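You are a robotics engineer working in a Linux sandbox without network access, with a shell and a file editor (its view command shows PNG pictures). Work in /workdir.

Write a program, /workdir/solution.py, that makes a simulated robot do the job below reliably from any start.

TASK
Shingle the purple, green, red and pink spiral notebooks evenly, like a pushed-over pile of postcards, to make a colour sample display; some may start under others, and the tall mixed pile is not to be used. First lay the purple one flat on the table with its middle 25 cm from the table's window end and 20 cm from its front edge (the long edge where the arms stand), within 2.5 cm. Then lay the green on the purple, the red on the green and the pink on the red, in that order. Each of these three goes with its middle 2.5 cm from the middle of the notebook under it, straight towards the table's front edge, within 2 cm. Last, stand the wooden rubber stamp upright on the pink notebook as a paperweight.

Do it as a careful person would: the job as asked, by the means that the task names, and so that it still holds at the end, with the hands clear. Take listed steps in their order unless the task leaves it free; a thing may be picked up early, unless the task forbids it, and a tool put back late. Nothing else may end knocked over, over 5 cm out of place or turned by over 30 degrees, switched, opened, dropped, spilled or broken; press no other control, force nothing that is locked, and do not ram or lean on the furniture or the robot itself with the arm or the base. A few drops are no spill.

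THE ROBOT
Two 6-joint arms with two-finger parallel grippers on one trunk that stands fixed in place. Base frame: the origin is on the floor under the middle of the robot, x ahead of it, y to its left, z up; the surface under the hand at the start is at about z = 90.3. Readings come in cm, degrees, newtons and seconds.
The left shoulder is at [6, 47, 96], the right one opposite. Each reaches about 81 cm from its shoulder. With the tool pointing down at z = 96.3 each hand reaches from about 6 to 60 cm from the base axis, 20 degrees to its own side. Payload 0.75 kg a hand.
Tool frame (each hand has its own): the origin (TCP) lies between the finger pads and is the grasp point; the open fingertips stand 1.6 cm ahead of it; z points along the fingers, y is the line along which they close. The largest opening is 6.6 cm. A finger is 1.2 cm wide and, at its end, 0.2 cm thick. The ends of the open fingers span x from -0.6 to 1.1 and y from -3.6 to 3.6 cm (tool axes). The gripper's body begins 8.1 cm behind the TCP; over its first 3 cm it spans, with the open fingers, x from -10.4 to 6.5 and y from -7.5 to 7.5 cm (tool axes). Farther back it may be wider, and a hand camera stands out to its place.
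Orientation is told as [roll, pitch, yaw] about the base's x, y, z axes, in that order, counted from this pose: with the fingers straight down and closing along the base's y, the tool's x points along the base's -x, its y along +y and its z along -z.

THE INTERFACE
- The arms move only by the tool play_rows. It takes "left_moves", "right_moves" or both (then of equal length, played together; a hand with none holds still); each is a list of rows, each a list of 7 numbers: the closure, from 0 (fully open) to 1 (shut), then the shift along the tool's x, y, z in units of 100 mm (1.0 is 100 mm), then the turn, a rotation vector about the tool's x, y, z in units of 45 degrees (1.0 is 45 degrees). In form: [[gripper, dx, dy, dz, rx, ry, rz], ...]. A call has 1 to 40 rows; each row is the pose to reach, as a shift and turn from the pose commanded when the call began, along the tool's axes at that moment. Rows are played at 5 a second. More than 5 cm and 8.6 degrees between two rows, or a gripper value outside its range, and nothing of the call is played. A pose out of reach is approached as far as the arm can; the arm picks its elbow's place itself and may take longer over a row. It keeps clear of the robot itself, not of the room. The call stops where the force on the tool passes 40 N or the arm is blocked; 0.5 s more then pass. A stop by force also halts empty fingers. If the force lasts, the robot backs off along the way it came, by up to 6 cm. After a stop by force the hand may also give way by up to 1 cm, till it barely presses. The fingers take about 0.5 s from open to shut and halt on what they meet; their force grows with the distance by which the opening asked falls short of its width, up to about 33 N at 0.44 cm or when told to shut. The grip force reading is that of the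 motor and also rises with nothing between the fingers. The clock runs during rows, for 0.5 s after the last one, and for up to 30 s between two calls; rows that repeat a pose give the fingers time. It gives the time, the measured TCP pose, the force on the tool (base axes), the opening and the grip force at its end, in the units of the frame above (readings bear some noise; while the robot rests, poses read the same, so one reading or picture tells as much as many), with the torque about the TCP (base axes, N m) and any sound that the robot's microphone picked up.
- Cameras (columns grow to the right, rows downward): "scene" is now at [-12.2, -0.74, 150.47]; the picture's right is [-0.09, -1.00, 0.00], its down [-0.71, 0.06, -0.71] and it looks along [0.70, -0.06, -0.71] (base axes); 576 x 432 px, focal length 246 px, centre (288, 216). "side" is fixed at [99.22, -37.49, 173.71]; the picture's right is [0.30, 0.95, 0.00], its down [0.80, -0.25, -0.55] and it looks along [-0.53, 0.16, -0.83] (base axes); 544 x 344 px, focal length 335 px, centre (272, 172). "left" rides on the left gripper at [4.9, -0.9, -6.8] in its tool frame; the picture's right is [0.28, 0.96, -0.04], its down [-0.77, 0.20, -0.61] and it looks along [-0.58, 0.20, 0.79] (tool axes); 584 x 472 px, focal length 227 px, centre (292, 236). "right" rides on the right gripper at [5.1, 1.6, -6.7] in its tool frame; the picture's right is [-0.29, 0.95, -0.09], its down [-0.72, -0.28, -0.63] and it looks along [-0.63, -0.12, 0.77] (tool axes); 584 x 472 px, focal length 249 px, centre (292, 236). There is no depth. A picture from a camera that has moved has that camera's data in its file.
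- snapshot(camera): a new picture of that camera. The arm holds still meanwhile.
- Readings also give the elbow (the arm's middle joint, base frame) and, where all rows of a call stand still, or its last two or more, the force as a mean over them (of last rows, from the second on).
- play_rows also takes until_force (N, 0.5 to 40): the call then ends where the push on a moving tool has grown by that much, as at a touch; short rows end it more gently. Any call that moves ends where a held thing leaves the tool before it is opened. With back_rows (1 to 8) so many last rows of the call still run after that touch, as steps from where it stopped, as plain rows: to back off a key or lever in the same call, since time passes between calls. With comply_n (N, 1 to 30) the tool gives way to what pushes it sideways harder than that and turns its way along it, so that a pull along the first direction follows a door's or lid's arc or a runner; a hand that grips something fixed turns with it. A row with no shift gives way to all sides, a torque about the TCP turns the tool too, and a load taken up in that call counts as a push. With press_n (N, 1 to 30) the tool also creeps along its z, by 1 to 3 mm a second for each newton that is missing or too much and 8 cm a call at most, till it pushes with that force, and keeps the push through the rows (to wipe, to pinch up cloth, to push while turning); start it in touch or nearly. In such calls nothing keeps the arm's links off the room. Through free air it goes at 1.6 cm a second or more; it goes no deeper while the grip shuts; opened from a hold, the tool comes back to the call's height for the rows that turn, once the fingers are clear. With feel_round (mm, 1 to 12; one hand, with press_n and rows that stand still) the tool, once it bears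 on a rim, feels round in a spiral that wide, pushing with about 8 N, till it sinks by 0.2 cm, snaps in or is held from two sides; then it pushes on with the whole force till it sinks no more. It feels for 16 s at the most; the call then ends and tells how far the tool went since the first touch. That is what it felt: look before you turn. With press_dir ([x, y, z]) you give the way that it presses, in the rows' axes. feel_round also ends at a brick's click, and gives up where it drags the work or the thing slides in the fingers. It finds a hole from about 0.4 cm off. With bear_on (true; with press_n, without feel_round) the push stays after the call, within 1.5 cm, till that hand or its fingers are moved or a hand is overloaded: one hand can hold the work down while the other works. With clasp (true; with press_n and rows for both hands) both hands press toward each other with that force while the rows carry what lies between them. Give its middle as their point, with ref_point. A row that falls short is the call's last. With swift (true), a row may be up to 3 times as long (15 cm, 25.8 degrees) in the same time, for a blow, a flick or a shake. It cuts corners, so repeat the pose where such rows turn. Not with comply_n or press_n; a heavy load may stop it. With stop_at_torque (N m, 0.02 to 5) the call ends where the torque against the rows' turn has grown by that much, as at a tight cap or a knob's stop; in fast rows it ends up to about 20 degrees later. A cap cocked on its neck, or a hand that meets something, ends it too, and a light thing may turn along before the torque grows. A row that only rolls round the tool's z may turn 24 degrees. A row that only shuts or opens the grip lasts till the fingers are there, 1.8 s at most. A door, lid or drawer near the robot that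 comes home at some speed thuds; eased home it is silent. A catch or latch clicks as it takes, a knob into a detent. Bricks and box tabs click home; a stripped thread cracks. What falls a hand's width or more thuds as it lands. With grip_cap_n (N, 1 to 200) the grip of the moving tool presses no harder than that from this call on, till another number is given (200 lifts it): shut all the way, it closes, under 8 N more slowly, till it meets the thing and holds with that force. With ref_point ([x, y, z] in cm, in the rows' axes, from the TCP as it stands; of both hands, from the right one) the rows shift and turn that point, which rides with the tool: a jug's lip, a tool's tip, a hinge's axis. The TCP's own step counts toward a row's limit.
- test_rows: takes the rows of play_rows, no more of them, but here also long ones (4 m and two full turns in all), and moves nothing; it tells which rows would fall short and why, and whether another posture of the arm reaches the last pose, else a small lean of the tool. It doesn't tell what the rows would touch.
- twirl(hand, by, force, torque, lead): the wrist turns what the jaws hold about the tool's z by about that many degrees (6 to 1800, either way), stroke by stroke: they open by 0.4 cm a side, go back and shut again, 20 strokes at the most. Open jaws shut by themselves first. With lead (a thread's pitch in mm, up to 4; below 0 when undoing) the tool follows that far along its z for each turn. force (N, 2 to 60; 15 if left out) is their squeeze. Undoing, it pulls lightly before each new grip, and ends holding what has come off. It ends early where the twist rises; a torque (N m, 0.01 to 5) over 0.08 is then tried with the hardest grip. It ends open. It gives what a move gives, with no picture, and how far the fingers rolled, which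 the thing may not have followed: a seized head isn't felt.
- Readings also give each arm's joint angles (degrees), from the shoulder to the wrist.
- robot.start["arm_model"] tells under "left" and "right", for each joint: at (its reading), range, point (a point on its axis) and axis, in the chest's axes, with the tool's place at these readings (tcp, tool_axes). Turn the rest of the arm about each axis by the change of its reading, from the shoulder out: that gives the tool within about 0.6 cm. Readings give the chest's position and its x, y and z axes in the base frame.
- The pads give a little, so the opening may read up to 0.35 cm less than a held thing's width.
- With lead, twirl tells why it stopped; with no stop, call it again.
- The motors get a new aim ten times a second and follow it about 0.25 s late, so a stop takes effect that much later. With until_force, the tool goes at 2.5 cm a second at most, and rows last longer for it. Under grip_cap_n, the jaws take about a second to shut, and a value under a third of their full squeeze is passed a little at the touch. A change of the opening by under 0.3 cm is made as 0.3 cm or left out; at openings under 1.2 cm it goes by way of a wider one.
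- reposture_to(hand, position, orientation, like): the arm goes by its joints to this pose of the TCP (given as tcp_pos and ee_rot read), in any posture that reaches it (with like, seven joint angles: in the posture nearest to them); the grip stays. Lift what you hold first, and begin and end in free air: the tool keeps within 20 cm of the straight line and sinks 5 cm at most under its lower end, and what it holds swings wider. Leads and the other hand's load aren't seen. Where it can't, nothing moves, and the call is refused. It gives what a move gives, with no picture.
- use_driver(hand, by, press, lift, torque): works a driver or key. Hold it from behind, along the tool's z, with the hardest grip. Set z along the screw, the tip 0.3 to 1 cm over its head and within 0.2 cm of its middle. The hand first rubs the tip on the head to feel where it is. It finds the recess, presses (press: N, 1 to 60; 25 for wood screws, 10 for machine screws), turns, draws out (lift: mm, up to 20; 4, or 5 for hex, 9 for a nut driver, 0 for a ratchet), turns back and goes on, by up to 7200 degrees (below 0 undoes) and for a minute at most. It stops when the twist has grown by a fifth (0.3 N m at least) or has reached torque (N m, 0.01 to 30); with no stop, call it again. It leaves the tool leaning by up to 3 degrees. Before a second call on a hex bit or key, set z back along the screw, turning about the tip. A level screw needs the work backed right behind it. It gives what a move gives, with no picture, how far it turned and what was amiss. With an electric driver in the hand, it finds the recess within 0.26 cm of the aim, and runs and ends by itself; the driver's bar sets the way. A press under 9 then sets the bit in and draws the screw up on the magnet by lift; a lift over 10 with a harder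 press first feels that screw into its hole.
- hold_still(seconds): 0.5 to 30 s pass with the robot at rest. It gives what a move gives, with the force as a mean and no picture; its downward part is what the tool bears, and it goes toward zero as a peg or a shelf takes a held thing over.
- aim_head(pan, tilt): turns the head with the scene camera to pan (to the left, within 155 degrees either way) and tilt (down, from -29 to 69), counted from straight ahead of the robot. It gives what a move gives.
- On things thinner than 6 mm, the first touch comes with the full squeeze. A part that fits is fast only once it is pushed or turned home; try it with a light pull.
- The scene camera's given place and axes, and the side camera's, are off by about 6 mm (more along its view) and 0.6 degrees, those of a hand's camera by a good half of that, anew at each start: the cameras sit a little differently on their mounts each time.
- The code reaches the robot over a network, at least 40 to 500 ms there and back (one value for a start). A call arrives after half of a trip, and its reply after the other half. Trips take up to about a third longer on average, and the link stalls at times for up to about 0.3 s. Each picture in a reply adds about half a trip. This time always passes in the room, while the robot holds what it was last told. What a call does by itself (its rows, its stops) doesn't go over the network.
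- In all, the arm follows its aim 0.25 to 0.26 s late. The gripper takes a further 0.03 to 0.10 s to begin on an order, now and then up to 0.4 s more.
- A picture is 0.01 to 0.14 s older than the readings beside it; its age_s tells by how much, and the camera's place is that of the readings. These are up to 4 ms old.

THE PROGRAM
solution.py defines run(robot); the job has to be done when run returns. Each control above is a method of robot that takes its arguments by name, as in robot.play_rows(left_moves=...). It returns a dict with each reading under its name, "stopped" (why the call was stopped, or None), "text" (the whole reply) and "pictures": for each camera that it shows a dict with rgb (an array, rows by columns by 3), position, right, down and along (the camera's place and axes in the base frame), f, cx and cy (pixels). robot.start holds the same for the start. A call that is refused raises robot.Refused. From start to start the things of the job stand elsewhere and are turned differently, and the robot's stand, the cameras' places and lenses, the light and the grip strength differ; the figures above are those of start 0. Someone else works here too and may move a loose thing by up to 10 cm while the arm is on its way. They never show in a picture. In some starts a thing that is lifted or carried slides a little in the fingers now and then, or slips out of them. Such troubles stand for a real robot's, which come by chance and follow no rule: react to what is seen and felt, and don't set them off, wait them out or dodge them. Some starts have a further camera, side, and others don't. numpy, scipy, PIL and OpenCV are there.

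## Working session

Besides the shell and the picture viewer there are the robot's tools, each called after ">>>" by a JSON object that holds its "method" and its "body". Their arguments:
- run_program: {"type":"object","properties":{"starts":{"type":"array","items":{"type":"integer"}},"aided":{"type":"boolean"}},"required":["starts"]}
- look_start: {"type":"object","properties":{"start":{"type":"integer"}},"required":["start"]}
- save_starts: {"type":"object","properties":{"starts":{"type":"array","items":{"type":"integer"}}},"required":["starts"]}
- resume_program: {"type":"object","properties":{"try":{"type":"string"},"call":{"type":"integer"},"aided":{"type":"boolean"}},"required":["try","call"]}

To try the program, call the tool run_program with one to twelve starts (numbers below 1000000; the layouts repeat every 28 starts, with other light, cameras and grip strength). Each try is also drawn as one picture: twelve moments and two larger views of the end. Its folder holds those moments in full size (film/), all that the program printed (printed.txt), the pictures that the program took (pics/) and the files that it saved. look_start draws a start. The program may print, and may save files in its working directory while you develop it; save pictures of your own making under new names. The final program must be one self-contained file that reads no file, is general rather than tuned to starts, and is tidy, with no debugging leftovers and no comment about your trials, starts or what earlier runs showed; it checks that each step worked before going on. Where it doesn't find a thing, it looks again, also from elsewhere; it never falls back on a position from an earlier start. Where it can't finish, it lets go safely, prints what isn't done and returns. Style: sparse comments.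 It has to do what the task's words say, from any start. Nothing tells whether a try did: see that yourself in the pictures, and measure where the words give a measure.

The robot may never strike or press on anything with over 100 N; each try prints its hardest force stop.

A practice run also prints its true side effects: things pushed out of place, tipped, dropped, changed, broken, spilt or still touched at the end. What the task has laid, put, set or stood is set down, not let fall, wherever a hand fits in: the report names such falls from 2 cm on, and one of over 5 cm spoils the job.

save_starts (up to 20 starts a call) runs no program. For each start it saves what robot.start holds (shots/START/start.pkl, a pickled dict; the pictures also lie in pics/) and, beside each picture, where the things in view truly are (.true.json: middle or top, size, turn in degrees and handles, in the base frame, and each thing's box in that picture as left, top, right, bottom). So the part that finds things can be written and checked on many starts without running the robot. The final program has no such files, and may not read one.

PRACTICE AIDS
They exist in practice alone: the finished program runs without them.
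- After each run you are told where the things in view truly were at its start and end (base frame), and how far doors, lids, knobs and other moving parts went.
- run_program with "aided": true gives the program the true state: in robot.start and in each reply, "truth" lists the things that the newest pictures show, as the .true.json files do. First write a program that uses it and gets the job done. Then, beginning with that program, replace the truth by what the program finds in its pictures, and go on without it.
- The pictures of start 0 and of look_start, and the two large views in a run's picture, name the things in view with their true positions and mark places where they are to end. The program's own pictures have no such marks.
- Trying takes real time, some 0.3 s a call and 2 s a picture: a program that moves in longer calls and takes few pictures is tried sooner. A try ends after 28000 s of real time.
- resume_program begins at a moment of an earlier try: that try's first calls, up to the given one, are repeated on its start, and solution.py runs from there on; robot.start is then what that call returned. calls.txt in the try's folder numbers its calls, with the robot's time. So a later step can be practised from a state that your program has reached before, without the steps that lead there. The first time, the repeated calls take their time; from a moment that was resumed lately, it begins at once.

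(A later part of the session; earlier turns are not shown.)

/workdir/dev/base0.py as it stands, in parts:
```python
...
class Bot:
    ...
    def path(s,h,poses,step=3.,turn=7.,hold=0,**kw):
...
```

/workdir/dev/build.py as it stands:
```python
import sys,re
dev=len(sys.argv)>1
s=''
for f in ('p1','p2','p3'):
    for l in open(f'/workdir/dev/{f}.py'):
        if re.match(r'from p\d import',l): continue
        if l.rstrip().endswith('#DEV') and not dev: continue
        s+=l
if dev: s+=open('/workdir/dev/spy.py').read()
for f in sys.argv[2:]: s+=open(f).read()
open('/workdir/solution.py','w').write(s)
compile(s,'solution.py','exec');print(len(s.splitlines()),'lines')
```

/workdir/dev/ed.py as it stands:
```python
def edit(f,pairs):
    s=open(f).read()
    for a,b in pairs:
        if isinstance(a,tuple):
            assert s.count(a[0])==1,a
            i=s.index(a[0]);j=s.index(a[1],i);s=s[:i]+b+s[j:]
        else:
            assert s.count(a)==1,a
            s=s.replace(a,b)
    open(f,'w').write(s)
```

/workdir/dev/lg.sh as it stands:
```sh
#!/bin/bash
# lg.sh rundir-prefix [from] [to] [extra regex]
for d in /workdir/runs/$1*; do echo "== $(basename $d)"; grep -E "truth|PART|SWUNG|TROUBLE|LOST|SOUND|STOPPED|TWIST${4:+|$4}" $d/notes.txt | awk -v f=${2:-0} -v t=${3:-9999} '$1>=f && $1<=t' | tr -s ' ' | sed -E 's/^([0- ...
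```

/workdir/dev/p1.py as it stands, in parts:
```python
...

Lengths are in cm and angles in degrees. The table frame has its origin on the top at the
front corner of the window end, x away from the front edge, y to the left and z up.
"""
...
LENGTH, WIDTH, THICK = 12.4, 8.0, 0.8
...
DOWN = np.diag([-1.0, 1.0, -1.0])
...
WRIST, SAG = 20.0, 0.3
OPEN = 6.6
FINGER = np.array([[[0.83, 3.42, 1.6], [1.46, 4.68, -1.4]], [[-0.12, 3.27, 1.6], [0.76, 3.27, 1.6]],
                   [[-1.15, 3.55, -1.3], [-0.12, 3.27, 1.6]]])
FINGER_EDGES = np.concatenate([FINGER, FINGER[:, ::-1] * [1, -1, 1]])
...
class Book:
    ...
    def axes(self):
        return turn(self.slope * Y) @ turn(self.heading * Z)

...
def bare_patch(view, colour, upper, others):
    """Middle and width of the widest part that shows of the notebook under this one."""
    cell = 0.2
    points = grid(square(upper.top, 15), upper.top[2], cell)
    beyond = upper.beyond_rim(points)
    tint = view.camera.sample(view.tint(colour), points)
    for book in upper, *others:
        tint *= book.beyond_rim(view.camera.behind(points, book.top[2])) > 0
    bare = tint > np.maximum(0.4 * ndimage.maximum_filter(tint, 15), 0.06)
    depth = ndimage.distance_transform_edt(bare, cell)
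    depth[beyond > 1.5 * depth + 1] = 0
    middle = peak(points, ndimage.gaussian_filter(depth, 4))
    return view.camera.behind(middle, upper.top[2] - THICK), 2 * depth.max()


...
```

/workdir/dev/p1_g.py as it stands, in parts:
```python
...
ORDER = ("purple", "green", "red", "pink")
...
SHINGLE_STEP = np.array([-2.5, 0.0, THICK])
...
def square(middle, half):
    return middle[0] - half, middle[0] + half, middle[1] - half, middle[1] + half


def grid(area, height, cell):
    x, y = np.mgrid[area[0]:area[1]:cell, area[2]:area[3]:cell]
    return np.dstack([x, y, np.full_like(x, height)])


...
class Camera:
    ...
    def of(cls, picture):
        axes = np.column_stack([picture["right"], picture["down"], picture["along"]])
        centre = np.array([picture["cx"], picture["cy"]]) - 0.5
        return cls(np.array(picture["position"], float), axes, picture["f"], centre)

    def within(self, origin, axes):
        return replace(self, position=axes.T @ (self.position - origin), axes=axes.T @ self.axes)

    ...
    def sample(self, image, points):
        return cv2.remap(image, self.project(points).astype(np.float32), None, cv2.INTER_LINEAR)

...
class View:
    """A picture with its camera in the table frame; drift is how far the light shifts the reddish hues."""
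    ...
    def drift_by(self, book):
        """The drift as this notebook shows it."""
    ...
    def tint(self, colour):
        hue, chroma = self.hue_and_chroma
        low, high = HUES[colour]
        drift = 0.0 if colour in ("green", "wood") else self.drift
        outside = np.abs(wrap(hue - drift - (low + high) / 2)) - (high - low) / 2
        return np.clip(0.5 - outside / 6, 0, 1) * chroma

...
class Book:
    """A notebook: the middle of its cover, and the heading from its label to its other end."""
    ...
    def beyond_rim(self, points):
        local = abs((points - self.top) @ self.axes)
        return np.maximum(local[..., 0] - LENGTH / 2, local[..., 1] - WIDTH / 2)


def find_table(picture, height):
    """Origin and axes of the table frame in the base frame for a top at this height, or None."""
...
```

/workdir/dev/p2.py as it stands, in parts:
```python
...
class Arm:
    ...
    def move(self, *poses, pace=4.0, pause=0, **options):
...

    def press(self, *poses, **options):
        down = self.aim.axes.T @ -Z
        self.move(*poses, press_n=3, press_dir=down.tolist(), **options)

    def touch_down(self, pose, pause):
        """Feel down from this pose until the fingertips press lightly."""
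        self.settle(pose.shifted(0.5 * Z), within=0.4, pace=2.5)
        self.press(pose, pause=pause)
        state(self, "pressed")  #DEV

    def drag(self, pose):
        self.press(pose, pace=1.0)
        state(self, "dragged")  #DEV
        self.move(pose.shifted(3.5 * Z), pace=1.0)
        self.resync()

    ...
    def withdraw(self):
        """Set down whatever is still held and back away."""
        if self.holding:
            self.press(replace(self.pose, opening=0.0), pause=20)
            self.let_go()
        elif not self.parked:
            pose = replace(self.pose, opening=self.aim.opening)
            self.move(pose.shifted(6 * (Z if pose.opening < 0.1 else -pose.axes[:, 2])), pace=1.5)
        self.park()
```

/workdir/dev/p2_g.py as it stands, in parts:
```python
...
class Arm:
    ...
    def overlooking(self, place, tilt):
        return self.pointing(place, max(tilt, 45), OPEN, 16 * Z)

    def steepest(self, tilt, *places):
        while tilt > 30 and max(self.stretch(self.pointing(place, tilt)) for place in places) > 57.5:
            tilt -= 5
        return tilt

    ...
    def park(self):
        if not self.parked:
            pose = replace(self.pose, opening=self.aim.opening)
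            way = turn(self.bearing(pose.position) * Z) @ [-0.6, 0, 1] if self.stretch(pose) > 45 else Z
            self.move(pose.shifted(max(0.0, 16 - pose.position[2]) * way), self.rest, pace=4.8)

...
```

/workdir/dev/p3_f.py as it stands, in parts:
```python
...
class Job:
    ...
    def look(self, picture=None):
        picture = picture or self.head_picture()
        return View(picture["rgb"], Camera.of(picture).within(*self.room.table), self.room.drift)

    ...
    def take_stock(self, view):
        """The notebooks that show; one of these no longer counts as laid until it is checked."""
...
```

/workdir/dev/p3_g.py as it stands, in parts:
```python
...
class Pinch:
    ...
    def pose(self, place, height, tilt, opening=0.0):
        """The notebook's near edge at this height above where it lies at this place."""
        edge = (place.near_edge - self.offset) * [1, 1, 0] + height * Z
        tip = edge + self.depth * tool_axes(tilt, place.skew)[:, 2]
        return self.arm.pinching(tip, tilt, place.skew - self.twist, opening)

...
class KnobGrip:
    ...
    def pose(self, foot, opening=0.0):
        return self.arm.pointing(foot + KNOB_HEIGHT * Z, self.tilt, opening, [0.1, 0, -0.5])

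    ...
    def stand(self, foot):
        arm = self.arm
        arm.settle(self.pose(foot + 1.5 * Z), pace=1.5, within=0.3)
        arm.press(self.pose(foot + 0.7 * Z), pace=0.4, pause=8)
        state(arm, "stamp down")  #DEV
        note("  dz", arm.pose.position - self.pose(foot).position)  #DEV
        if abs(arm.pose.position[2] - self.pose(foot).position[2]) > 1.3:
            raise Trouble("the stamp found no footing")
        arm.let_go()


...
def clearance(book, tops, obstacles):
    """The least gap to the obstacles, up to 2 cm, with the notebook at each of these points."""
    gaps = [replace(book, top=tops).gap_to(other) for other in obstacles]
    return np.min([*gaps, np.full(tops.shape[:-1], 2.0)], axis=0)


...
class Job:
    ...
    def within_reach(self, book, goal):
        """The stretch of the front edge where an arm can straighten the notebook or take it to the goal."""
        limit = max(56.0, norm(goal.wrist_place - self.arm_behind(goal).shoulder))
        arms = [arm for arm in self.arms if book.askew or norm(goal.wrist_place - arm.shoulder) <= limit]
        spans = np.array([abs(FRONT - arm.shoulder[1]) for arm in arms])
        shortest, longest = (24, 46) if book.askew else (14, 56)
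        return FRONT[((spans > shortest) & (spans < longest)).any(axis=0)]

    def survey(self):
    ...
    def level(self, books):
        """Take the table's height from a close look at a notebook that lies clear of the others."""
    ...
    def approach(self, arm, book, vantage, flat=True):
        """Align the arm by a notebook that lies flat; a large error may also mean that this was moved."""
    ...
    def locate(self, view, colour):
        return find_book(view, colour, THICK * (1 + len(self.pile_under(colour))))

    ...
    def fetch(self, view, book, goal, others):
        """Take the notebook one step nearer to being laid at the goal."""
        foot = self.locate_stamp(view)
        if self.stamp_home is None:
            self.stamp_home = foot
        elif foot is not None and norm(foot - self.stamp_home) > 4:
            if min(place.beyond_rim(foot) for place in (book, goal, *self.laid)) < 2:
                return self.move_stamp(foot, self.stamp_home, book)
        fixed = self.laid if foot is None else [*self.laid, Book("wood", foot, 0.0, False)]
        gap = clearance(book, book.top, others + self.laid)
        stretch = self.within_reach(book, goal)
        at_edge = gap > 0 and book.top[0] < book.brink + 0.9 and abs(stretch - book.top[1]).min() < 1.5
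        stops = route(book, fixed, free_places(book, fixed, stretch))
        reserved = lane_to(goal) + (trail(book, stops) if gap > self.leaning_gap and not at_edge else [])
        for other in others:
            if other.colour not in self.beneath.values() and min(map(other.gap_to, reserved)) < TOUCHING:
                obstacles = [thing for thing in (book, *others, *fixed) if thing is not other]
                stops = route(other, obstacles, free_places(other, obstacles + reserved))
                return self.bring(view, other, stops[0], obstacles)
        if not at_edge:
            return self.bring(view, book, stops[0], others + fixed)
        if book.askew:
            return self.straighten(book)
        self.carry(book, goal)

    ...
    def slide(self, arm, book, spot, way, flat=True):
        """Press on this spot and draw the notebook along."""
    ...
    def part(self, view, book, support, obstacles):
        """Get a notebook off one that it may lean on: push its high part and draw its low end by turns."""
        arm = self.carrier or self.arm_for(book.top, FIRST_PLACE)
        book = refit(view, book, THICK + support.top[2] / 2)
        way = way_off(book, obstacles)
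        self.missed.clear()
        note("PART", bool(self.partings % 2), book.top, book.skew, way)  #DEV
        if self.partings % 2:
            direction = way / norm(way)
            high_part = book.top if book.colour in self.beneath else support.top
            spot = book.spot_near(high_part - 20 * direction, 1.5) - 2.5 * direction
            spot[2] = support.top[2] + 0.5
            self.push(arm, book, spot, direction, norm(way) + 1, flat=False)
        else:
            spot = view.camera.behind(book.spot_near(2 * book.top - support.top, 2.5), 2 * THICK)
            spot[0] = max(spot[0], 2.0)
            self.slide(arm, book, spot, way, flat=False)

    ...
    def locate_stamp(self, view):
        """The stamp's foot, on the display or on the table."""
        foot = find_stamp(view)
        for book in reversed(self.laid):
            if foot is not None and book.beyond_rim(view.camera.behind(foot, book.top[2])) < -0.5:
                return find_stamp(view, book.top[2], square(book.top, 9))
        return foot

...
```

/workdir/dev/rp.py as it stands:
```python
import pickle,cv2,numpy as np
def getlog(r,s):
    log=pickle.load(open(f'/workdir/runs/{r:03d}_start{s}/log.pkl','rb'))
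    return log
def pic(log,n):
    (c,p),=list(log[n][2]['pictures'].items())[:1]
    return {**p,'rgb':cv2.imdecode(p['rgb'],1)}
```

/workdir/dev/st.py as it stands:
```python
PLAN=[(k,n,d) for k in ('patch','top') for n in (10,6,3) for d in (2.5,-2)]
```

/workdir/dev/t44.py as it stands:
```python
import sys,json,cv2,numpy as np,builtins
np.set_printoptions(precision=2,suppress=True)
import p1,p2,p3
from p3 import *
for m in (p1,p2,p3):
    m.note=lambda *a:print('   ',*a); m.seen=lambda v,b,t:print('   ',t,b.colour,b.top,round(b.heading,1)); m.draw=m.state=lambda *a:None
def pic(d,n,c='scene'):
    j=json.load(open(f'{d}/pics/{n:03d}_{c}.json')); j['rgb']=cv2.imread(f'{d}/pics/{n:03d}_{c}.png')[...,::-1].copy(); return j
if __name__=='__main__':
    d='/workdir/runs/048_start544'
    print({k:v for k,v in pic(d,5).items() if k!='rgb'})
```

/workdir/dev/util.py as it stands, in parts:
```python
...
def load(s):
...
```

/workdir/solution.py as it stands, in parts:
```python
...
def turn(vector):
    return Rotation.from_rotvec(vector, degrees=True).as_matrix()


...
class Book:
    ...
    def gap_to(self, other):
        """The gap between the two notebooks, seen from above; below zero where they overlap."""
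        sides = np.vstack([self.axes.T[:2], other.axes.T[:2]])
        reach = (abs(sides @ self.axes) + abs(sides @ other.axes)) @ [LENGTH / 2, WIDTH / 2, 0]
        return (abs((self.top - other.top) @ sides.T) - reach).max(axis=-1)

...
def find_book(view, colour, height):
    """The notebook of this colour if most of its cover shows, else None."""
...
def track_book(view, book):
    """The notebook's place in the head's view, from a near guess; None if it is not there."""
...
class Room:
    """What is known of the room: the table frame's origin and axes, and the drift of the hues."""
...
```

>>> {"method": "resume_program", "body": {"try": "049_start553", "call": 158, "aided": true}}

```text
start 553: the program ran to its end; ended at 302 s after 98 calls; force stops 0; side effects: none; picture: runs/051_start553/film.png
truly, at the start (base frame, cm): spiral notebook middle [31.7, -15.9, 90.4], turned -86.0 degrees; packing table window end top [46.7, -1.5, 89.3], turned -86.0 degrees; spiral notebook middle [33.2, -15.8, 89.6], turned -86.0 degrees; spiral notebook middle [29.7, 11.0, 90.4], turned -86.0 degrees; spiral notebook middle [31.1, 11.5, 89.6], turned -86.0 degrees; rubber stamp middle [52.2, 2.5, 93.2], turned 131.0 degrees; notebook cover middle [29.7, 11.2, 90.8], turned to -0.0 degrees (shut 0.0, open 185.0); notebook cover middle [31.2, 11.3, 90.0], turned to -0.0 degrees (shut 0.0, open 185.0); notebook cover middle [31.7, -15.7, 90.8], turned to -0.0 degrees (shut 0.0, open 185.0); notebook cover middle [33.2, -15.6, 90.0], turned to -0.0 degrees (shut 0.0, open 185.0); wire nippers middle [55.7, -32.2, 89.8], turned -73.0 degrees; tape end middle [33.6, -49.1, 99.8], its own corners [[29.1, -48.2, 98.1], [29.3, -50.6, 98.1], [37.9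, -50.0, 101.8], [37.8, -47.6, 101.8]], 100% lying open; tape reel middle [38.9, -48.7, 96.6], turned to 0.1 degrees (shut 0.0, open 360.0); tape dispenser middle [36.9, -48.9, 93.9], turned -86.0 degrees; nipper handle middle [55.5, -36.3, 89.8], turned to -0.0 degrees (shut 0.0, open 16.0)
truly, at the end (base frame, cm): spiral notebook middle [39.1, -2.5, 89.6], turned -81.0 degrees; packing table window end top [46.7, -1.5, 89.3], turned -86.0 degrees; spiral notebook middle [36.9, -2.8, 90.4], turned -82.0 degrees; spiral notebook middle [24.6, 12.8, 90.4], turned -84.0 degrees; spiral notebook middle [26.8, 15.1, 89.6], turned -81.0 degrees; rubber stamp middle [52.2, 2.5, 93.2], turned 131.0 degrees; notebook cover middle [24.6, 13.0, 90.8], turned to -0.0 degrees (shut 0.0, open 185.0); notebook cover middle [26.8, 14.9, 90.0], turned to -0.0 degrees (shut 0.0, open 185.0); tape end middle [33.6, -49.1, 99.8], its own corners [[29.1, -48.2, 98.1], [29.3, -50.6, 98.1], [37.9, -50.0, 101.8], [37.8, -47.6, 101.8]], 100% lying open; notebook cover middle [36.9, -2.6, 90.8], turned to -0.0 degrees (shut 0.0, open 185.0); tape reel middle [38.9, -48.7, 96.6], turned to 0.1 degrees (shut 0.0, open 360.0); notebook cover middle [39.1, -2.3, 90.0], turned to -0.0 degrees (shut 0.0, open 185.0); tape dispenser middle [36.9, -48.9, 93.9], turned -86.0 degrees; nipper handle middle [55.5, -36.3, 89.8], turned to -0.0 degrees (shut 0.0, open 16.0); wire nippers middle [55.7, -32.2, 89.8], turned -73.0 degrees; notebook cover middle [60.1, -50.0, 94.0], turned to -0.0 degrees (shut 0.0, open 185.0)
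truly, parts that move: notebook cover turns from 0 (shut) to 185 (open) degrees: -0 at the start, -0 to -0 on the way, -0 at the end; notebook cover turns from 0 (shut) to 185 (open) degrees: -0 at the start, -0 to -0 on the way, -0 at the end; notebook cover turns from 0 (shut) to 185 (open) degrees: -0 at the start, -0 to -0 on the way, -0 at the end; notebook cover turns from 0 (shut) to 185 (open) degrees: -0 at the start, -0 to -0 on the way, -0 at the end; tape reel turns from 0 (shut) to 360 (open) degrees: 0.1 at the start, 0.1 to 0.1 on the way, 0.1 at the end; nipper handle turns from 0 (shut) to 16 (open) degrees: -0 at the start, -0 to -0 on the way, -0 at the end; notebook cover turns from 0 (shut) to 185 (open) degrees: -0 at the start, -0 to -0 on the way, -0 at the end; notebook cover turns from 0 (shut) to 185 (open) degrees: -0 at the start, -0 to -0 on the way, -0 at the end
patch 10 2.5 up [2.2 0. ] lo [2.  0.1] tip [ 0.4 -0.7 -0.4] [ 2.3 -0.9 -0.4] F [ 2. -3. 15.] [-14.   9.  10.]
patch 10 -2 up [-2.2  0.4] lo [-2.1  0.5] tip [ 0.3 -0.4 -0.4] [-1.  -0.6 -0.4] F [ 0.  0. 15.] [ 13. -10.  14.]
patch 6 2.5 up [2.2 0. ] lo [2.1 0.1] tip [ 0.4 -0.5 -0.3] [ 2.6 -0.7 -0.4] F [ 1. -2.  8.] [-12.  10.   8.]
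patch 6 -2 up [-2.2  0.3] lo [-2.2  0.4] tip [ 0.2 -0.3 -0.4] [-1.2 -0.4 -0.4] F [ 1. -0. 11.] [ 12. -11.  12.]
patch 3 2.5 up [ 1.8 -0. ] lo [ 1.8 -0.1] tip [ 0.1 -0.1 -0. ] [ 2.1  0.1 -0.4] F [ 2. -2.  7.] [-11.  10.   5.]
patch 3 -2 up [-1.7  0.1] lo [-1.5  0.2] tip [ 0.1 -0.1  0.1] [-1.4 -0.2 -0.3] F [ 1. -3.  7.] [ 11. -10.   8.]
top 10 2.5 up [2.2 0.1] lo [1.9 0.4] tip [ 0.2 -0.4 -0.3] [ 2.1 -0.5 -0.3] F [ 1. -0. 15.] [-12.  11.  14.]
top 10 -2 up [-2.2  0.4] lo [-2.2  0.7] tip [ 0.5 -0.8 -0.3] [-0.9 -1.1 -0.3] F [-0. -0. 16.] [ 10. -10.  16.]
top 6 2.5 up [2.2 0.1] lo [2.  0.4] tip [ 0.2 -0.1 -0.3] [ 2.2 -0.1 -0.3] F [-0. -2. 13.] [-10.  10.   8.]
top 6 -2 up [-2.2  0.4] lo [-2.1  0.4] tip [ 0.5 -0.8 -0.3] [-1.  -1.  -0.3] F [ 2. -2. 11.] [ 10. -10.  12.]
top 3 2.5 up [ 1.8 -0. ] lo [0. 0.] tip [0.1 0.1 0.1] [ 2.2  0.1 -0.2] F [ 2. -1.  7.] [-10.   9.   8.]
top 3 -2 up [-1.7  0.3] lo [-1.4  0.3] tip [ 0. -0.  0.] [-1.5 -0.3 -0.3] F [ 1. -2.  8.] [ 10. -10.   9.]
```

```bash
cd /workdir/dev; cp final_48.py ../solution.py; cat > t48.py <<'E'
from t44 import *
import rp
for name,p in ('049',rp.pic(rp.getlog(49,553),162)),('048',pic('/workdir/runs/048_start553',207)):
    j=Job.__new__(Job); j.room=Room(); j.missed=[]; j.levelled=True; j.laid=[]
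    j.room.table=np.array([17.49,20.81,89.35]),turn(4.19*Z); j.room.drift=2.2; j.beneath={'red':'pink','green':'purple'}
    v=j.look(p); loose=j.take_stock(v); print(name,{k:(b.top,round(b.heading)) for k,b in loose.items()},loose['red'].gap_to(loose['pink']))
    b=find_book(v,'pink',.8); print(find_book.score,track_book.share)
E
python3 t48.py; grep -n "gap > 0\|gap >" p3_e.py p3_f.py p3_d.py | head
```

```text
    locate green [ 18.15 -25.48   1.6 ] 4.0
049 {'green': (array([ 18.15, -25.48,   1.6 ]), 4), 'red': (array([  2.63, -10.22,   0.8 ]), 3), 'pink': (array([ 13.11, -11.05,   0.8 ]), 92)} 0.1821693018468462
0.64184415 [1.  0.8 0.  0.8 1.  0.  0.  0. ]
    locate green [ 17.57 -25.39   1.6 ] 5.5
048 {'green': (array([ 17.57, -25.39,   1.6 ]), 6), 'red': (array([ 3.47, -9.79,  0.8 ]), 2), 'pink': (array([12.79, -8.78,  0.8 ]), 2)} -3.0513435221981453
0.53938866 [0.   1.   1.   0.95 1.   1.   1.   1.  ]
p3_f.py:366:        at_edge = gap > 0 and book.top[0] < book.brink + 0.9 and abs(stretch - book.top[1]).min() < 1.5
p3_f.py:368:        reserved = lane_to(goal) + (trail(book, stops) if gap > TOUCHING and not at_edge else [])
```

```bash
cd /workdir/dev; cat > t49.py <<'E'
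from t44 import *
import glob,os,pickle
def all_starts():
    out={}
    for d in sorted(glob.glob('/workdir/shots/*'))+sorted(glob.glob('/workdir/runs/0*')):
        s=int(d.split('start')[-1].split('/')[-1])
        for n in (5,0):
            if os.path.exists(f'{d}/pics/{n:03d}_scene.png'):
                if s not in out or (n==5 and out[s][1]==0): out[s]=(d,n)
                break
    return out
if __name__=='__main__':
    S=all_starts(); print(len(S)); R=[]
    cache=pickle.load(open('/tmp/c49.pkl','rb')) if os.path.exists('/tmp/c49.pkl') else {}
    for s,(d,n) in S.items():
        p=pic(d,n)
        if s not in cache:
            t=find_table(p,90)
            if not t: print('no table',s,n); continue
            v=View(p['rgb'],Camera.of(p).within(*t)); b=find_book(v,'red',1.6); v.drift=v.drift_by(b) if b else 0
            cache[s]=t,v.drift,b,find_book(v,'purple',1.6)
        t,dr,b,pu=cache[s]; v=View(p['rgb'],Camera.of(p).within(*t),dr)
        pts=grid((1,27,-58,-2),0.,.3); ok=np.ones(pts.shape[:2],bool)
        for y in (-11.2,-38.2): ok&=Book('red',np.array([13.5,y,0]),0,False).beyond_rim(pts)>3.5
        false=[(ndimage.minimum_filter(v.camera.sample(v.tint(c),pts)*ok,9)).max() for c in ORDER]
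        true=[np.median(v.camera.sample(v.tint(k.colour),grid(square(k.top+3*X,2),1.6,.3))) if k else np.nan for k in (b,pu)]
        R.append((max(false),s,n,np.array(false),np.array(true)))
    pickle.dump(cache,open('/tmp/c49.pkl','wb'))
    for r in sorted(R,key=lambda r:-r[0])[:8]: print(r[1:])
    print('true',np.nanpercentile([r[4] for r in R],[0,2,10,50,100],axis=0).T)
E
python3 t49.py
```

```text
132
(544, 5, array([0.  , 0.  , 0.08, 0.  ], dtype=float32), array([0.69, 0.58], dtype=float32))
(553, 5, array([0.  , 0.  , 0.04, 0.  ], dtype=float32), array([0.8 , 0.76], dtype=float32))
(2022, 0, array([0.  , 0.02, 0.  , 0.  ], dtype=float32), array([0.82, 0.39], dtype=float32))
(708, 5, array([0.  , 0.02, 0.  , 0.  ], dtype=float32), array([0.97, 0.43], dtype=float32))
(509, 5, array([0.  , 0.02, 0.  , 0.  ], dtype=float32), array([1.17, 0.6 ], dtype=float32))
(534, 5, array([0.  , 0.02, 0.  , 0.  ], dtype=float32), array([0.88, 0.58], dtype=float32))
(74, 5, array([0.  , 0.01, 0.  , 0.  ], dtype=float32), array([0.99, 0.71], dtype=float32))
(202, 5, array([0.  , 0.01, 0.  , 0.  ], dtype=float32), array([0.92, 0.54], dtype=float32))
true [[0.44 0.65 0.74 0.95 1.29]
 [0.16 0.38 0.43 0.6  0.87]]
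```

```bash
cd /workdir/dev; cat > /tmp/ed1.py <<'E'
from ed import edit
edit('p1.py',[('''    bare = tint > np.maximum(0.4 * ndimage.maximum_filter(tint, 15), 0.06)
''','''    # A narrow strip looks faint, but a wide one that is faint is only a cast on the table.
    faint = 0.06 + np.minimum(ndimage.uniform_filter(tint, 15), 0.12)
    bare = tint > np.maximum(0.4 * ndimage.maximum_filter(tint, 15), faint)
''')])
edit('p2.py',[('''    def press(self, *poses, **options):
        down = self.aim.axes.T @ -Z
        self.move(*poses, press_n=3, press_dir=down.tolist(), **options)
''','''    def press(self, pose, force, **options):
        down = self.aim.axes.T @ -Z
        self.move(pose, press_n=force, press_dir=down.tolist(), **options)
'''),
('"""Feel down from this pose until the fingertips press lightly."""','"""Feel down from this pose until the fingertips press."""'),
('self.press(pose, pause=pause)','self.press(pose, FIRM_PRESS, pause=pause)'),
('self.press(pose, pace=1.0)','self.press(pose, FIRM_PRESS, pace=1.0)'),
('self.press(replace(self.pose, opening=0.0), pause=20)','self.press(replace(self.pose, opening=0.0), LIGHT_PRESS, pause=20)')])
edit('p1.py',[('OPEN = 6.6\n','OPEN = 6.6\nLIGHT_PRESS, FIRM_PRESS = 3.0, 6.5\n'),
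('Lengths are in cm and angles in degrees. The table frame has its origin on the top at the\nfront corner','Lengths are in cm, angles in degrees and forces in N. The table frame has its origin on the top at\nthe front corner')])
edit('p3.py',[('arm.press(self.pose(foot + 0.7 * Z), pace=0.4, pause=8)','arm.press(self.pose(foot + 0.7 * Z), LIGHT_PRESS, pace=0.4, pause=8)'),
('''        gap = clearance(book, book.top, others + self.laid)
        stretch = self.within_reach(book, goal)
        at_edge = gap > 0 and''','''        clear = clearance(book, book.top, others + self.laid) > self.leaning_gap
        stretch = self.within_reach(book, goal)
        at_edge = clear and'''),
('if gap > self.leaning_gap and not at_edge','if clear and not at_edge'),
('''        if self.partings % 2:
            direction''','''        if self.partings % 2 and book.top[0] < LENGTH / 2:
            # A push could turn it over the front edge.
            self.slide(arm, book, book.top + 2 * book.ahead, (LENGTH / 2 + 2 - book.top[0]) * X, flat=False)
            self.partings = 0
        elif self.partings % 2:
            direction''')])
E
python3 /tmp/ed1.py 2>&1 || (cp /tmp/ed1.py . && python3 ed1.py); diff p3.py p3_g.py; sed -n 1,80p t41.py
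```

```text
Traceback (most recent call last):
  File "/tmp/ed1.py", line 1, in <module>
    from ed import edit
ModuleNotFoundError: No module named 'ed'
120c120
<         arm.press(self.pose(foot + 0.7 * Z), LIGHT_PRESS, pace=0.4, pause=8)
---
>         arm.press(self.pose(foot + 0.7 * Z), pace=0.4, pause=8)
382c382
<         clear = clearance(book, book.top, others + self.laid) > self.leaning_gap
---
>         gap = clearance(book, book.top, others + self.laid)
384c384
<         at_edge = clear and book.top[0] < book.brink + 0.9 and abs(stretch - book.top[1]).min() < 1.5
---
>         at_edge = gap > 0 and book.top[0] < book.brink + 0.9 and abs(stretch - book.top[1]).min() < 1.5
386c386
<         reserved = lane_to(goal) + (trail(book, stops) if clear and not at_edge else [])
---
>         reserved = lane_to(goal) + (trail(book, stops) if gap > self.leaning_gap and not at_edge else [])
442,446c442
<         if self.partings % 2 and book.top[0] < LENGTH / 2:
<             # A push could turn it over the front edge.
<             self.slide(arm, book, book.top + 2 * book.ahead, (LENGTH / 2 + 2 - book.top[0]) * X, flat=False)
<             self.partings = 0
<         elif self.partings % 2:
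---
>         if self.partings % 2:
import sys,time,importlib.util,numpy as np
sp=importlib.util.spec_from_file_location('S','/workdir/solution.py');S=importlib.util.module_from_spec(sp);sys.modules['S']=S;sp.loader.exec_module(S)
from S import *
np.set_printoptions(precision=1,suppress=True,linewidth=200)
S.bare_patch=lambda v,c,b,o:(b.top,1.5)
class Done(Exception):pass
class W(Job):
    def __init__(s): s.beneath={};s.laid=[];s.stamp_home=None;s.hits=[];s.log=[];s.partings=0
    def locate_stamp(s,v): return s.foot
    def arm_for(s,*a): return type("A",(),{"steepest":lambda *a:65})()
    def within_reach(s,b,g): return FRONT[(abs(FRONT+27)<(11 if abs(b.skew)>15 else 21))]
    def go(s,book,way,tag):
        tops=np.linspace(book.top,book.top+way,40)
        for o in [*s.laid,*s.loose.values()]:
            if o.colour!=book.colour:
                g=replace(book,top=tops).gap_to(o)
                if g.min()<min(g[0],0)-0.3 and not (tag and g[0]<0): s.hits.append((book.colour[0],o.colour[:2],round(g.min(),1)))
        g=min(replace(book,top=t).beyond_rim(s.foot) for t in tops)-2
        if g<min(book.beyond_rim(s.foot)-2,0)-.3: s.hits.append((book.colour[0],'stamp',round(g,1)))
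        s.loose[book.colour]=book.shifted(way+np.r_[s.rnd.normal(0,.3,2),0]);s.log.append(f"{tag}{book.colour[0]}{(book.top+way)[:2]}")
    def slide(s,arm,book,spot,way,flat=True): s.go(book,way,'')
    def part(s,v,book,sup,obs): s.go(book,way_off(book,obs),'P')
    def straighten(s,book): s.loose[book.colour]=replace(book,top=np.array([2.9,*book.top[1:]]),heading=book.skew-2*np.clip(book.skew/2,-22,22));s.log.append('S')
    def carry(s,b,g): raise Done
bad=0;t=time.time();N=int(sys.argv[1]);steps=[]
for seed in range(N):
    r=np.random.RandomState(seed);w=W();w.rnd=r;k=r.randint(4)
    w.laid=[Book(ORDER[i],FIRST_PLACE+i*SHINGLE_STEP,0.,True) for i in range(k)]
    goal=Book(ORDER[k],FIRST_PLACE+k*SHINGLE_STEP,0.,True);ys=r.permutation([-11.,-39.])
    while True:
        w.foot=np.array([r.uniform(27,42),r.uniform(-48,-19),0])
        if goal.squared_at(FIRST_PLACE).beyond_rim(w.foot)>5:break
    w.loose={}
    if k<3:
        n=2 if k<2 else 1;c=ORDER[2] if k<2 else 'pink'
        w.loose[c]=Book(c,np.array([12,ys[0],n*THICK]),0.,True)
        if n==2:w.beneath['red']='pink'
    while True:
        base=goal.top if seed%2 else np.array([12,ys[1],0])
        top=base+turn(r.uniform(0,360)*Z)@X*r.uniform(4,10);top[2]=THICK
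        b=Book(ORDER[k],top,r.uniform(-80,80),True)
        if b.beyond_rim(w.foot)>2.5 and top[1]<-4:break
    w.loose[b.colour]=b;ok=False
    for i in range(30):
        try: w.fetch(None,w.loose[b.colour],goal,[o for c,o in w.loose.items() if c!=b.colour])
        except Done: ok=True;break
    steps.append(i)
    if not ok or any(h[2]<-1 for h in w.hits):
        bad+=1
        if bad<9:print(seed,k,ok,top[:2],round(b.skew),'pile',ys[0],'st',w.foot[:2],[(a,b_,float(c)) for a,b_,c in w.hits[:3]],' '.join(w.log[:12]))
print(bad,'of',N,'time',(time.time()-t)/sum(steps),np.bincount(steps))
```

```bash
cd /workdir/dev; rm -f ed1.py; cat > r553.py <<'E'


MOST_STEPS = STEPS
_init = Job.__init__
def init(job, robot):
    _init(job, robot)
    robot.frame = np.array([16.92, 21.36, 89.3]), turn(4.25 * Z)
    job.survey()
    job.beneath = {"green": "purple", "red": "pink"}
    job.level([job.locate(job.look(), "green")])
    for arm in job.arms[::-1]:
        arm.park()
        book = job.locate(job.look(), "green")
        job.approach(arm, book, arm.overlooking(book.top, arm.steepest(60, book.top)))
        arm.park()
    job.carrier = job.arms[1]
    job.laid = [Book("purple", book.top - SHINGLE_STEP, 1., True)]
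    job.stamp_home = job.locate_stamp(job.look(job.overview))
Job.__init__ = init
E
printf 'STEPS=25\n' > st.py; python3 build.py dev st.py res.py r553.py; grep -n snapshot ../runs/048_start553/calls.txt | awk -F'[: ]' '$3>225 && $3<290' | cut -d: -f2
```

```text
1440 lines
172 228.2 s snapshot
175 233.3 s snapshot
181 240.7 s snapshot
185 246.9 s snapshot
223 284.2 s snapshot
```

>>> {"method": "resume_program", "body": {"try": "049_start553", "call": 162, "aided": true}}

```text
start 553: the program ran to its end; ended at 715 s after 319 calls; force stops 9, the hardest at 53 N; side effects: none; picture: runs/052_start553/film.png
truly, at the start (base frame, cm): spiral notebook middle [31.7, -15.9, 90.4], turned -86.0 degrees; packing table window end top [46.7, -1.5, 89.3], turned -86.0 degrees; spiral notebook middle [33.2, -15.8, 89.6], turned -86.0 degrees; spiral notebook middle [29.7, 11.0, 90.4], turned -86.0 degrees; spiral notebook middle [31.1, 11.5, 89.6], turned -86.0 degrees; rubber stamp middle [52.2, 2.5, 93.2], turned 131.0 degrees; notebook cover middle [29.7, 11.2, 90.8], turned to -0.0 degrees (shut 0.0, open 185.0); notebook cover middle [31.2, 11.3, 90.0], turned to -0.0 degrees (shut 0.0, open 185.0); notebook cover middle [31.7, -15.7, 90.8], turned to -0.0 degrees (shut 0.0, open 185.0); notebook cover middle [33.2, -15.6, 90.0], turned to -0.0 degrees (shut 0.0, open 185.0); wire nippers middle [55.7, -32.2, 89.8], turned -73.0 degrees; tape end middle [33.6, -49.1, 99.8], its own corners [[29.1, -48.2, 98.1], [29.3, -50.6, 98.1], [37.9, -50.0, 101.8], [37.8, -47.6, 101.8]], 100% lying open; tape reel middle [38.9, -48.7, 96.6], turned to 0.1 degrees (shut 0.0, open 360.0); tape dispenser middle [36.9, -48.9, 93.9], turned -86.0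 degrees; nipper handle middle [55.5, -36.3, 89.8], turned to -0.0 degrees (shut 0.0, open 16.0)
truly, at the end (base frame, cm): spiral notebook middle [39.1, -2.5, 89.6], turned -81.0 degrees; packing table window end top [46.7, -1.5, 89.3], turned -86.0 degrees; spiral notebook middle [37.0, -2.8, 90.4], turned -82.0 degrees; spiral notebook middle [34.5, -2.6, 91.2], turned 93.0 degrees; spiral notebook middle [21.8, -14.9, 89.6], turned -75.0 degrees; rubber stamp middle [52.2, 2.5, 93.2], turned 131.0 degrees; tape end middle [33.6, -49.1, 99.8], its own corners [[29.1, -48.2, 98.1], [29.3, -50.6, 98.1], [37.9, -50.0, 101.8], [37.8, -47.6, 101.8]], 100% lying open; tape reel middle [38.9, -48.7, 96.6], turned to 0.1 degrees (shut 0.0, open 360.0); tape dispenser middle [36.9, -48.9, 93.9], turned -86.0 degrees; notebook cover middle [21.8, -15.1, 90.0], turned to -0.0 degrees (shut 0.0, open 185.0); wire nippers middle [55.7, -32.2, 89.8], turned -73.0 degrees; nipper handle middle [55.5, -36.3, 89.8], turned to -0.0 degrees (shut 0.0, open 16.0); notebook cover middle [60.1, -50.0, 94.0], turned to -0.0 degrees (shut 0.0, open 185.0); spiral notebook middle [60.1, -49.8, 93.6], turned -79.0 degrees; notebook cover middle [60.0, -50.5, 93.2], turned to -0.0 degrees (shut 0.0, open 185.0); spiral notebook middle [60.0, -50.6, 92.8], turned -79.0 degrees
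truly, parts that move: notebook cover turns from 0 (shut) to 185 (open) degrees: -0 at the start, -0 to -0 on the way, -0 at the end; notebook cover turns from 0 (shut) to 185 (open) degrees: -0 at the start, -0 to -0 on the way, -0 at the end; notebook cover turns from 0 (shut) to 185 (open) degrees: -0 at the start, -0 to -0 on the way, -0 at the end; notebook cover turns from 0 (shut) to 185 (open) degrees: -0 at the start, -0 to -0 on the way, -0 at the end; tape reel turns from 0 (shut) to 360 (open) degrees: 0.1 at the start, 0.1 to 0.1 on the way, 0.1 at the end; nipper handle turns from 0 (shut) to 16 (open) degrees: -0 at the start, -0 to -0 on the way, -0 at the end; notebook cover turns from 0 (shut) to 185 (open) degrees: -0 at the start, -0 to -0 on the way, -0 at the end; notebook cover turns from 0 (shut) to 185 (open) degrees: -0 at the start, -0 to -0 on the way, -0 at the end
Setback: the right arm stopped: out of reach
Setback: the right arm stopped: stopped in row 2 (right hand): the force on the tool passed its limit at 40 N (the readings are from after the stop); the commanded pose is now the measured one
Setback: the right arm stopped: stopped in row 1 (right hand): the force on the tool passed its limit at 40 N (the readings are from after the stop); the commanded pose is now the measured one
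Setback: the right arm stopped: stopped in row 3 (right hand): the force on the tool passed its limit at 41 N (the readings are from after the stop); the commanded pose is now the measured one
Setback: the right arm stopped: stopped in row 1 (right hand): the force on the tool passed its limit at 40 N (the readings are from after the stop); the commanded pose is now the measured one
Setback: the right arm stopped: stopped in row 1 (right hand): the force on the tool passed its limit at 40 N (the readings are from after the stop); the commanded pose is now the measured one
Setback: the right arm stopped: stopped in row 1 (right hand): the force on the tool passed its limit at 40 N (the readings are from after the stop); the commanded pose is now the measured one
Setback: the right arm stopped: stopped in row 1 (right hand): the force on the tool passed its limit at 40 N (the readings are from after the stop); the commanded pose is now the measured one
Not done: laying the red notebook, laying the pink notebook, standing the stamp on top.
```

```bash
cd /workdir/dev; cp final_48.py ../solution.py; bash lg.sh 052 0 9999 'slide |pressed|dragged' | sed 's/the force on the tool passed its limit[^|]*/F/g; s/TROUBLE the right arm stopped: //g' | cut -c1-5000
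```

```text
== 052_start553
0 s[22.4 -19.8 0.3] y-41 s[20.7 -18.3 1.1] y-42 s[20.7 3.5 0.8] y-45 t11 s[26.7 -1.4 0.3] y-43 r[34.6 -26.6 3.9] y-9|2 s[20.4 -25.4 0.3] y5 s[18.1 -25.6 1.1] y4 s[2.5 -10.4 0.8] y1 t11 s[10.2 -9.4 0.3] y3 r[33.8 -21.4 3.9] y37|17 PARTT [-0.0 1. 0.]|17 slide red [4.3 -10.1 1.2] [5.8 0. 0.]|21 pressed right tip [4.8 -9.4 1.5] o 0.0|22 s[2.5 -10.1 1.1] y1|23 dragged right tip [8.9 -9.3 1.4] o 0.0|26 s[7.4 -10.7 1.] y2 t6 s[14.8 -9.8 0.3] y3|26 PARTT [-2. -0.0 -0.]|53 s[6. -10.4 0.9] y-3 t5|53 PARTF [-3. 0.0 -0.]|53 slide red [2.2 -10.8 1.6] [-3. 0.0 -0.]|57 pressed right tip [2.1 -10.5 -0.] o 0.0|58 s[19. -2.5 0.6] y-55 t8|58 track LOST red [6.2 -10.3 1.2] 358.4|59 dragged right tip [1.6 -10.5 0.] o 0.0|62 PARTT [0.9 -1.2 -0.]|85 PARTF [0.9 -1.2 -0.]|85 slide red [17.8 0.9 1.6] [0.9 -1.2 -0.]|90 pressed right tip [18.0 1.4 1.1] o 0.0|92 dragged right tip [18.4 -0.3 1.2] o 0.0|95 s[15.5 -11.5 0.3] y8|95 PARTT [-0.7 -0.6 0.]|98 out of reach|100 STOPPED stopped in row 2 (right hand): F|100 SOUND ['heard: thud']|100 stopped in row 2 (right hand): F|101 SOUND ['heard: thud']|103 s[16.9 -2.1 0.5] y-60 t6|103 PARTF [-0.8 -0.5 0.]|103 slide red [15.8 1.5 1.6] [-0.8 -0.5 0.]|110 pressed right tip [16.0 2.0 0.7] o 0.0|112 dragged right tip [15.8 1.5 0.9] o 0.0|115 s[15.6 -12.2 0.3] y12|115 PARTT [-0.8 -0.5 0.]|120 STOPPED stopped in row 1 (right hand): F|120 stopped in row 1 (right hand): F|122 STOPPED stopped in row 2 (right hand): F|123 STOPPED stopped in row 3 (right hand): F|123 stopped in row 3 (right hand): F|126 PARTF [-0.8 -0.5 0.]|126 slide red [15.8 1.5 1.6] [-0.8 -0.5 0.]|133 pressed right tip [16.1 1.9 0.7] o 0.0|135 dragged right tip [15.9 1.3 0.8] o 0.0|138 PARTT [-0.8 -0.5 0.]|143 STOPPED stopped in row 1 (right hand): F|143 stopped in row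 1 (right hand): F|146 s[15.5 -12.8 0.3] y12|146 PARTF [-0.8 -0.5 0.]|146 slide red [15.8 1.5 1.6] [-0.8 -0.5 0.]|151 pressed right tip [15.8 1.9 0.6] o 0.0|153 dragged right tip [15.5 1.2 0.8] o 0.0|156 PARTT [-0.8 -0.5 0.]|162 STOPPED stopped in row 1 (right hand): F|162 stopped in row 1 (right hand): F|165 PARTF [-0.8 -0.5 0.]|165 slide red [15.8 1.5 1.6] [-0.8 -0.5 0.]|173 pressed right tip [16.2 2.0 0.7] o 0.0|175 dragged right tip [15.9 1.4 0.9] o 0.0|178 PARTT [-0.8 -0.5 0.]|184 STOPPED stopped in row 1 (right hand): F|184 stopped in row 1 (right hand): F|187 s[15.3 -13. 0.3] y12|187 PARTF [-0.8 -0.5 0.]|187 slide red [15.8 1.5 1.6] [-0.8 -0.5 0.]|190 pressed right tip [15.6 2.2 0.6] o 0.0|192 dragged right tip [15.4 1.9 0.7] o 0.0|195 PARTT [-0.8 -0.5 0.]|199 STOPPED stopped in row 1 (right hand): F|199 stopped in row 1 (right hand): F|201 STOPPED stopped in row 3 (right hand): F|203 s[14.8 -1. 0.3] y-68 s[15.4 -13.2 0.3] y12|203 slide pink [17.5 -13.5 0.8] [-12.9 -4.9 0.]|208 pressed left tip [18.1 -14.2 0.4] o 0.0|210 dragged left tip [5.4 -19.0 0.4] o 0.0|213 s[2.4 -17.8 0.3] y11|213 slide pink [4.5 -17.9 0.8] [0.0 -18.2 0.]|220 pressed right tip [4.8 -17.3 0.4] o 0.0|222 dragged right tip [4.7 -35.3 0.5] o 0.0|225 s[2.2 -36.5 0.3] y11|225 slide red [16.8 -1.0 0.8] [-12.4 -8.1 0.]|231 pressed left tip [17.3 -1.6 0.4] o 0.0|233 dragged left tip [4.6 -9.7 0.3] o 0.0|236 s[2.2 -8.5 0.3] y-69|246 SWUNGl  0.7|252 s[3.1 -8.3 0.3] y-25|263 SWUNGl  0.7|269 s[2.7 -8.4 0.3] y1|279 s[3.4 -25.2 6.] y-1 t10|283 s[11.9 -25. 5.7] y-0 t25|293 s[15. -25.1 1.9] y-0
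```

View /workdir/runs/052_start553/film.png

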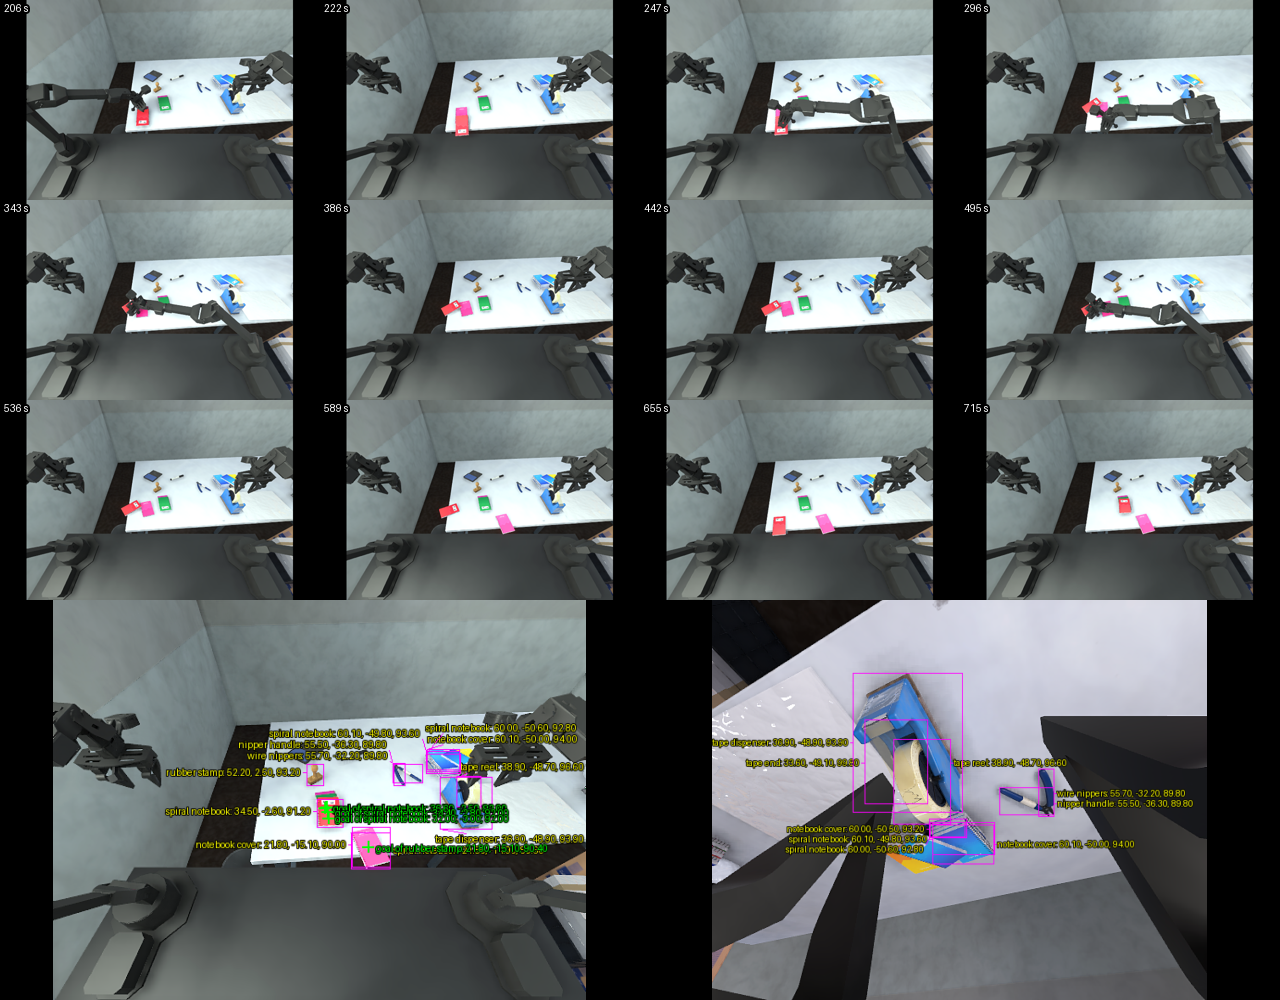

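```bash
cd /workdir/dev; python3 - <<'E'
import rp,numpy as np
from p1 import *
np.set_printoptions(precision=1,suppress=True)
L=rp.getlog(52,553)
for n in list(range(18,24))+list(range(53,60))+[98,99,100,118,119,120]:
    name,k,o=L[n]
    if name!='play_rows': continue
    ax=Rotation.from_euler('xyz',o['right_ee_rot'],degrees=True).as_matrix()@DOWN
    p=np.array(o['right_tcp_pos']); low=min((p+ax@[x,y,-8.1-z])[2] for x in(-10.4,6.5) for y in (0,) for z in (0,3))-89.3
    print(n,len(k.get('right_moves',[])),k.get('press_n'),p,'tilt %.0f'%np.degrees(np.arcsin(-ax[2,2])),'low %.1f'%low,o['right_wrist_force'],round(o['time_s'],1))
E
```

```text
18 12 None [ 18.4   4.8 105. ] tilt 62 low 19.8 [-3.1, -17.4, -7.3] 238.9
19 1 None [ 17.8   4.4 105.3] tilt 64 low 20.4 [-6.0, -17.7, -8.4] 239.7
20 6 None [21.4 10.4 93.5] tilt 65 low 8.8 [-6.7, -19.7, -2.0] 241.5
21 26 6.5 [22.1 11.3 93. ] tilt 62 low 7.8 [1.1, 4.9, 12.2] 247.3
23 6 6.5 [26.2 11.7 93. ] tilt 61 low 7.6 [-11.7, -18.1, 10.4] 249.2
54 12 None [ 22.1   4.6 105.5] tilt 62 low 20.2 [-5.6, -17.7, -6.7] 287.1
55 1 None [ 21.2   4.8 105.5] tilt 64 low 20.7 [-7.5, -20.1, -9.3] 287.9
56 6 None [19.5  9.7 94.2] tilt 64 low 9.3 [-1.4, -8.1, 2.1] 289.7
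57 26 6.5 [19.6 10.  91.4] tilt 64 low 6.5 [-0.2, -2.0, 11.3] 295.4
59 3 6.5 [19.   9.8 91.3] tilt 63 low 6.3 [13.3, 17.8, 10.8] 296.8
98 9 None [43.9 19.7 95.6] tilt 32 low 5.0 [-5.7, -9.8, 1.6] 357.2
99 5 None [43.8 19.6 95.5] tilt 32 low 5.1 [-1.0, -1.0, -1.4] 358.2
100 15 None [43.3 18.3 93.9] tilt 35 low 4.0 [-17.1, -30.7, -2.9] 359.2
118 9 None [43.3 20.3 93.2] tilt 30 low 2.5 [-1.8, -2.3, 3.1] 394.1
119 1 None [43.1 20.2 91.6] tilt 30 low 0.9 [17.6, 33.5, 0.2] 394.9
120 1 None [43.3 19.8 92.2] tilt 30 low 1.4 [-1.4, -5.0, -0.2] 396.0
```

```bash
cd /workdir; head -3 runs/052_start553/calls.txt; grep -E " 289.7 s| 295.4 s" runs/052_start553/calls.txt; cd dev; python3 - <<'E'
import rp
k=rp.getlog(52,553)[57][1]
open('/workdir/solution.py','w').write(f'''
def run(robot):
    row={k['right_moves'][-1]}
    for n,f in enumerate([3]*6+[6.5]*4):
        o=robot.play_rows(right_moves=[row if n==0 else [1,0,0,0,0,0,0]]*5,press_n=f,press_dir={k['press_dir']})
        t=[(t['centre'],t['tilt']) for t in robot.snapshot(camera="scene")['truth'] if t['name']=='spiral notebook' and t['centre'][1]>4]
        print(f,o['right_tcp_pos'],o['right_wrist_force'][2],t[0])
''')
E
```

```text
1 2.2 s play_rows
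2 4.4 s play_rows
3 5.7 s aim_head
221 289.7 s play_rows
222 295.4 s play_rows
```

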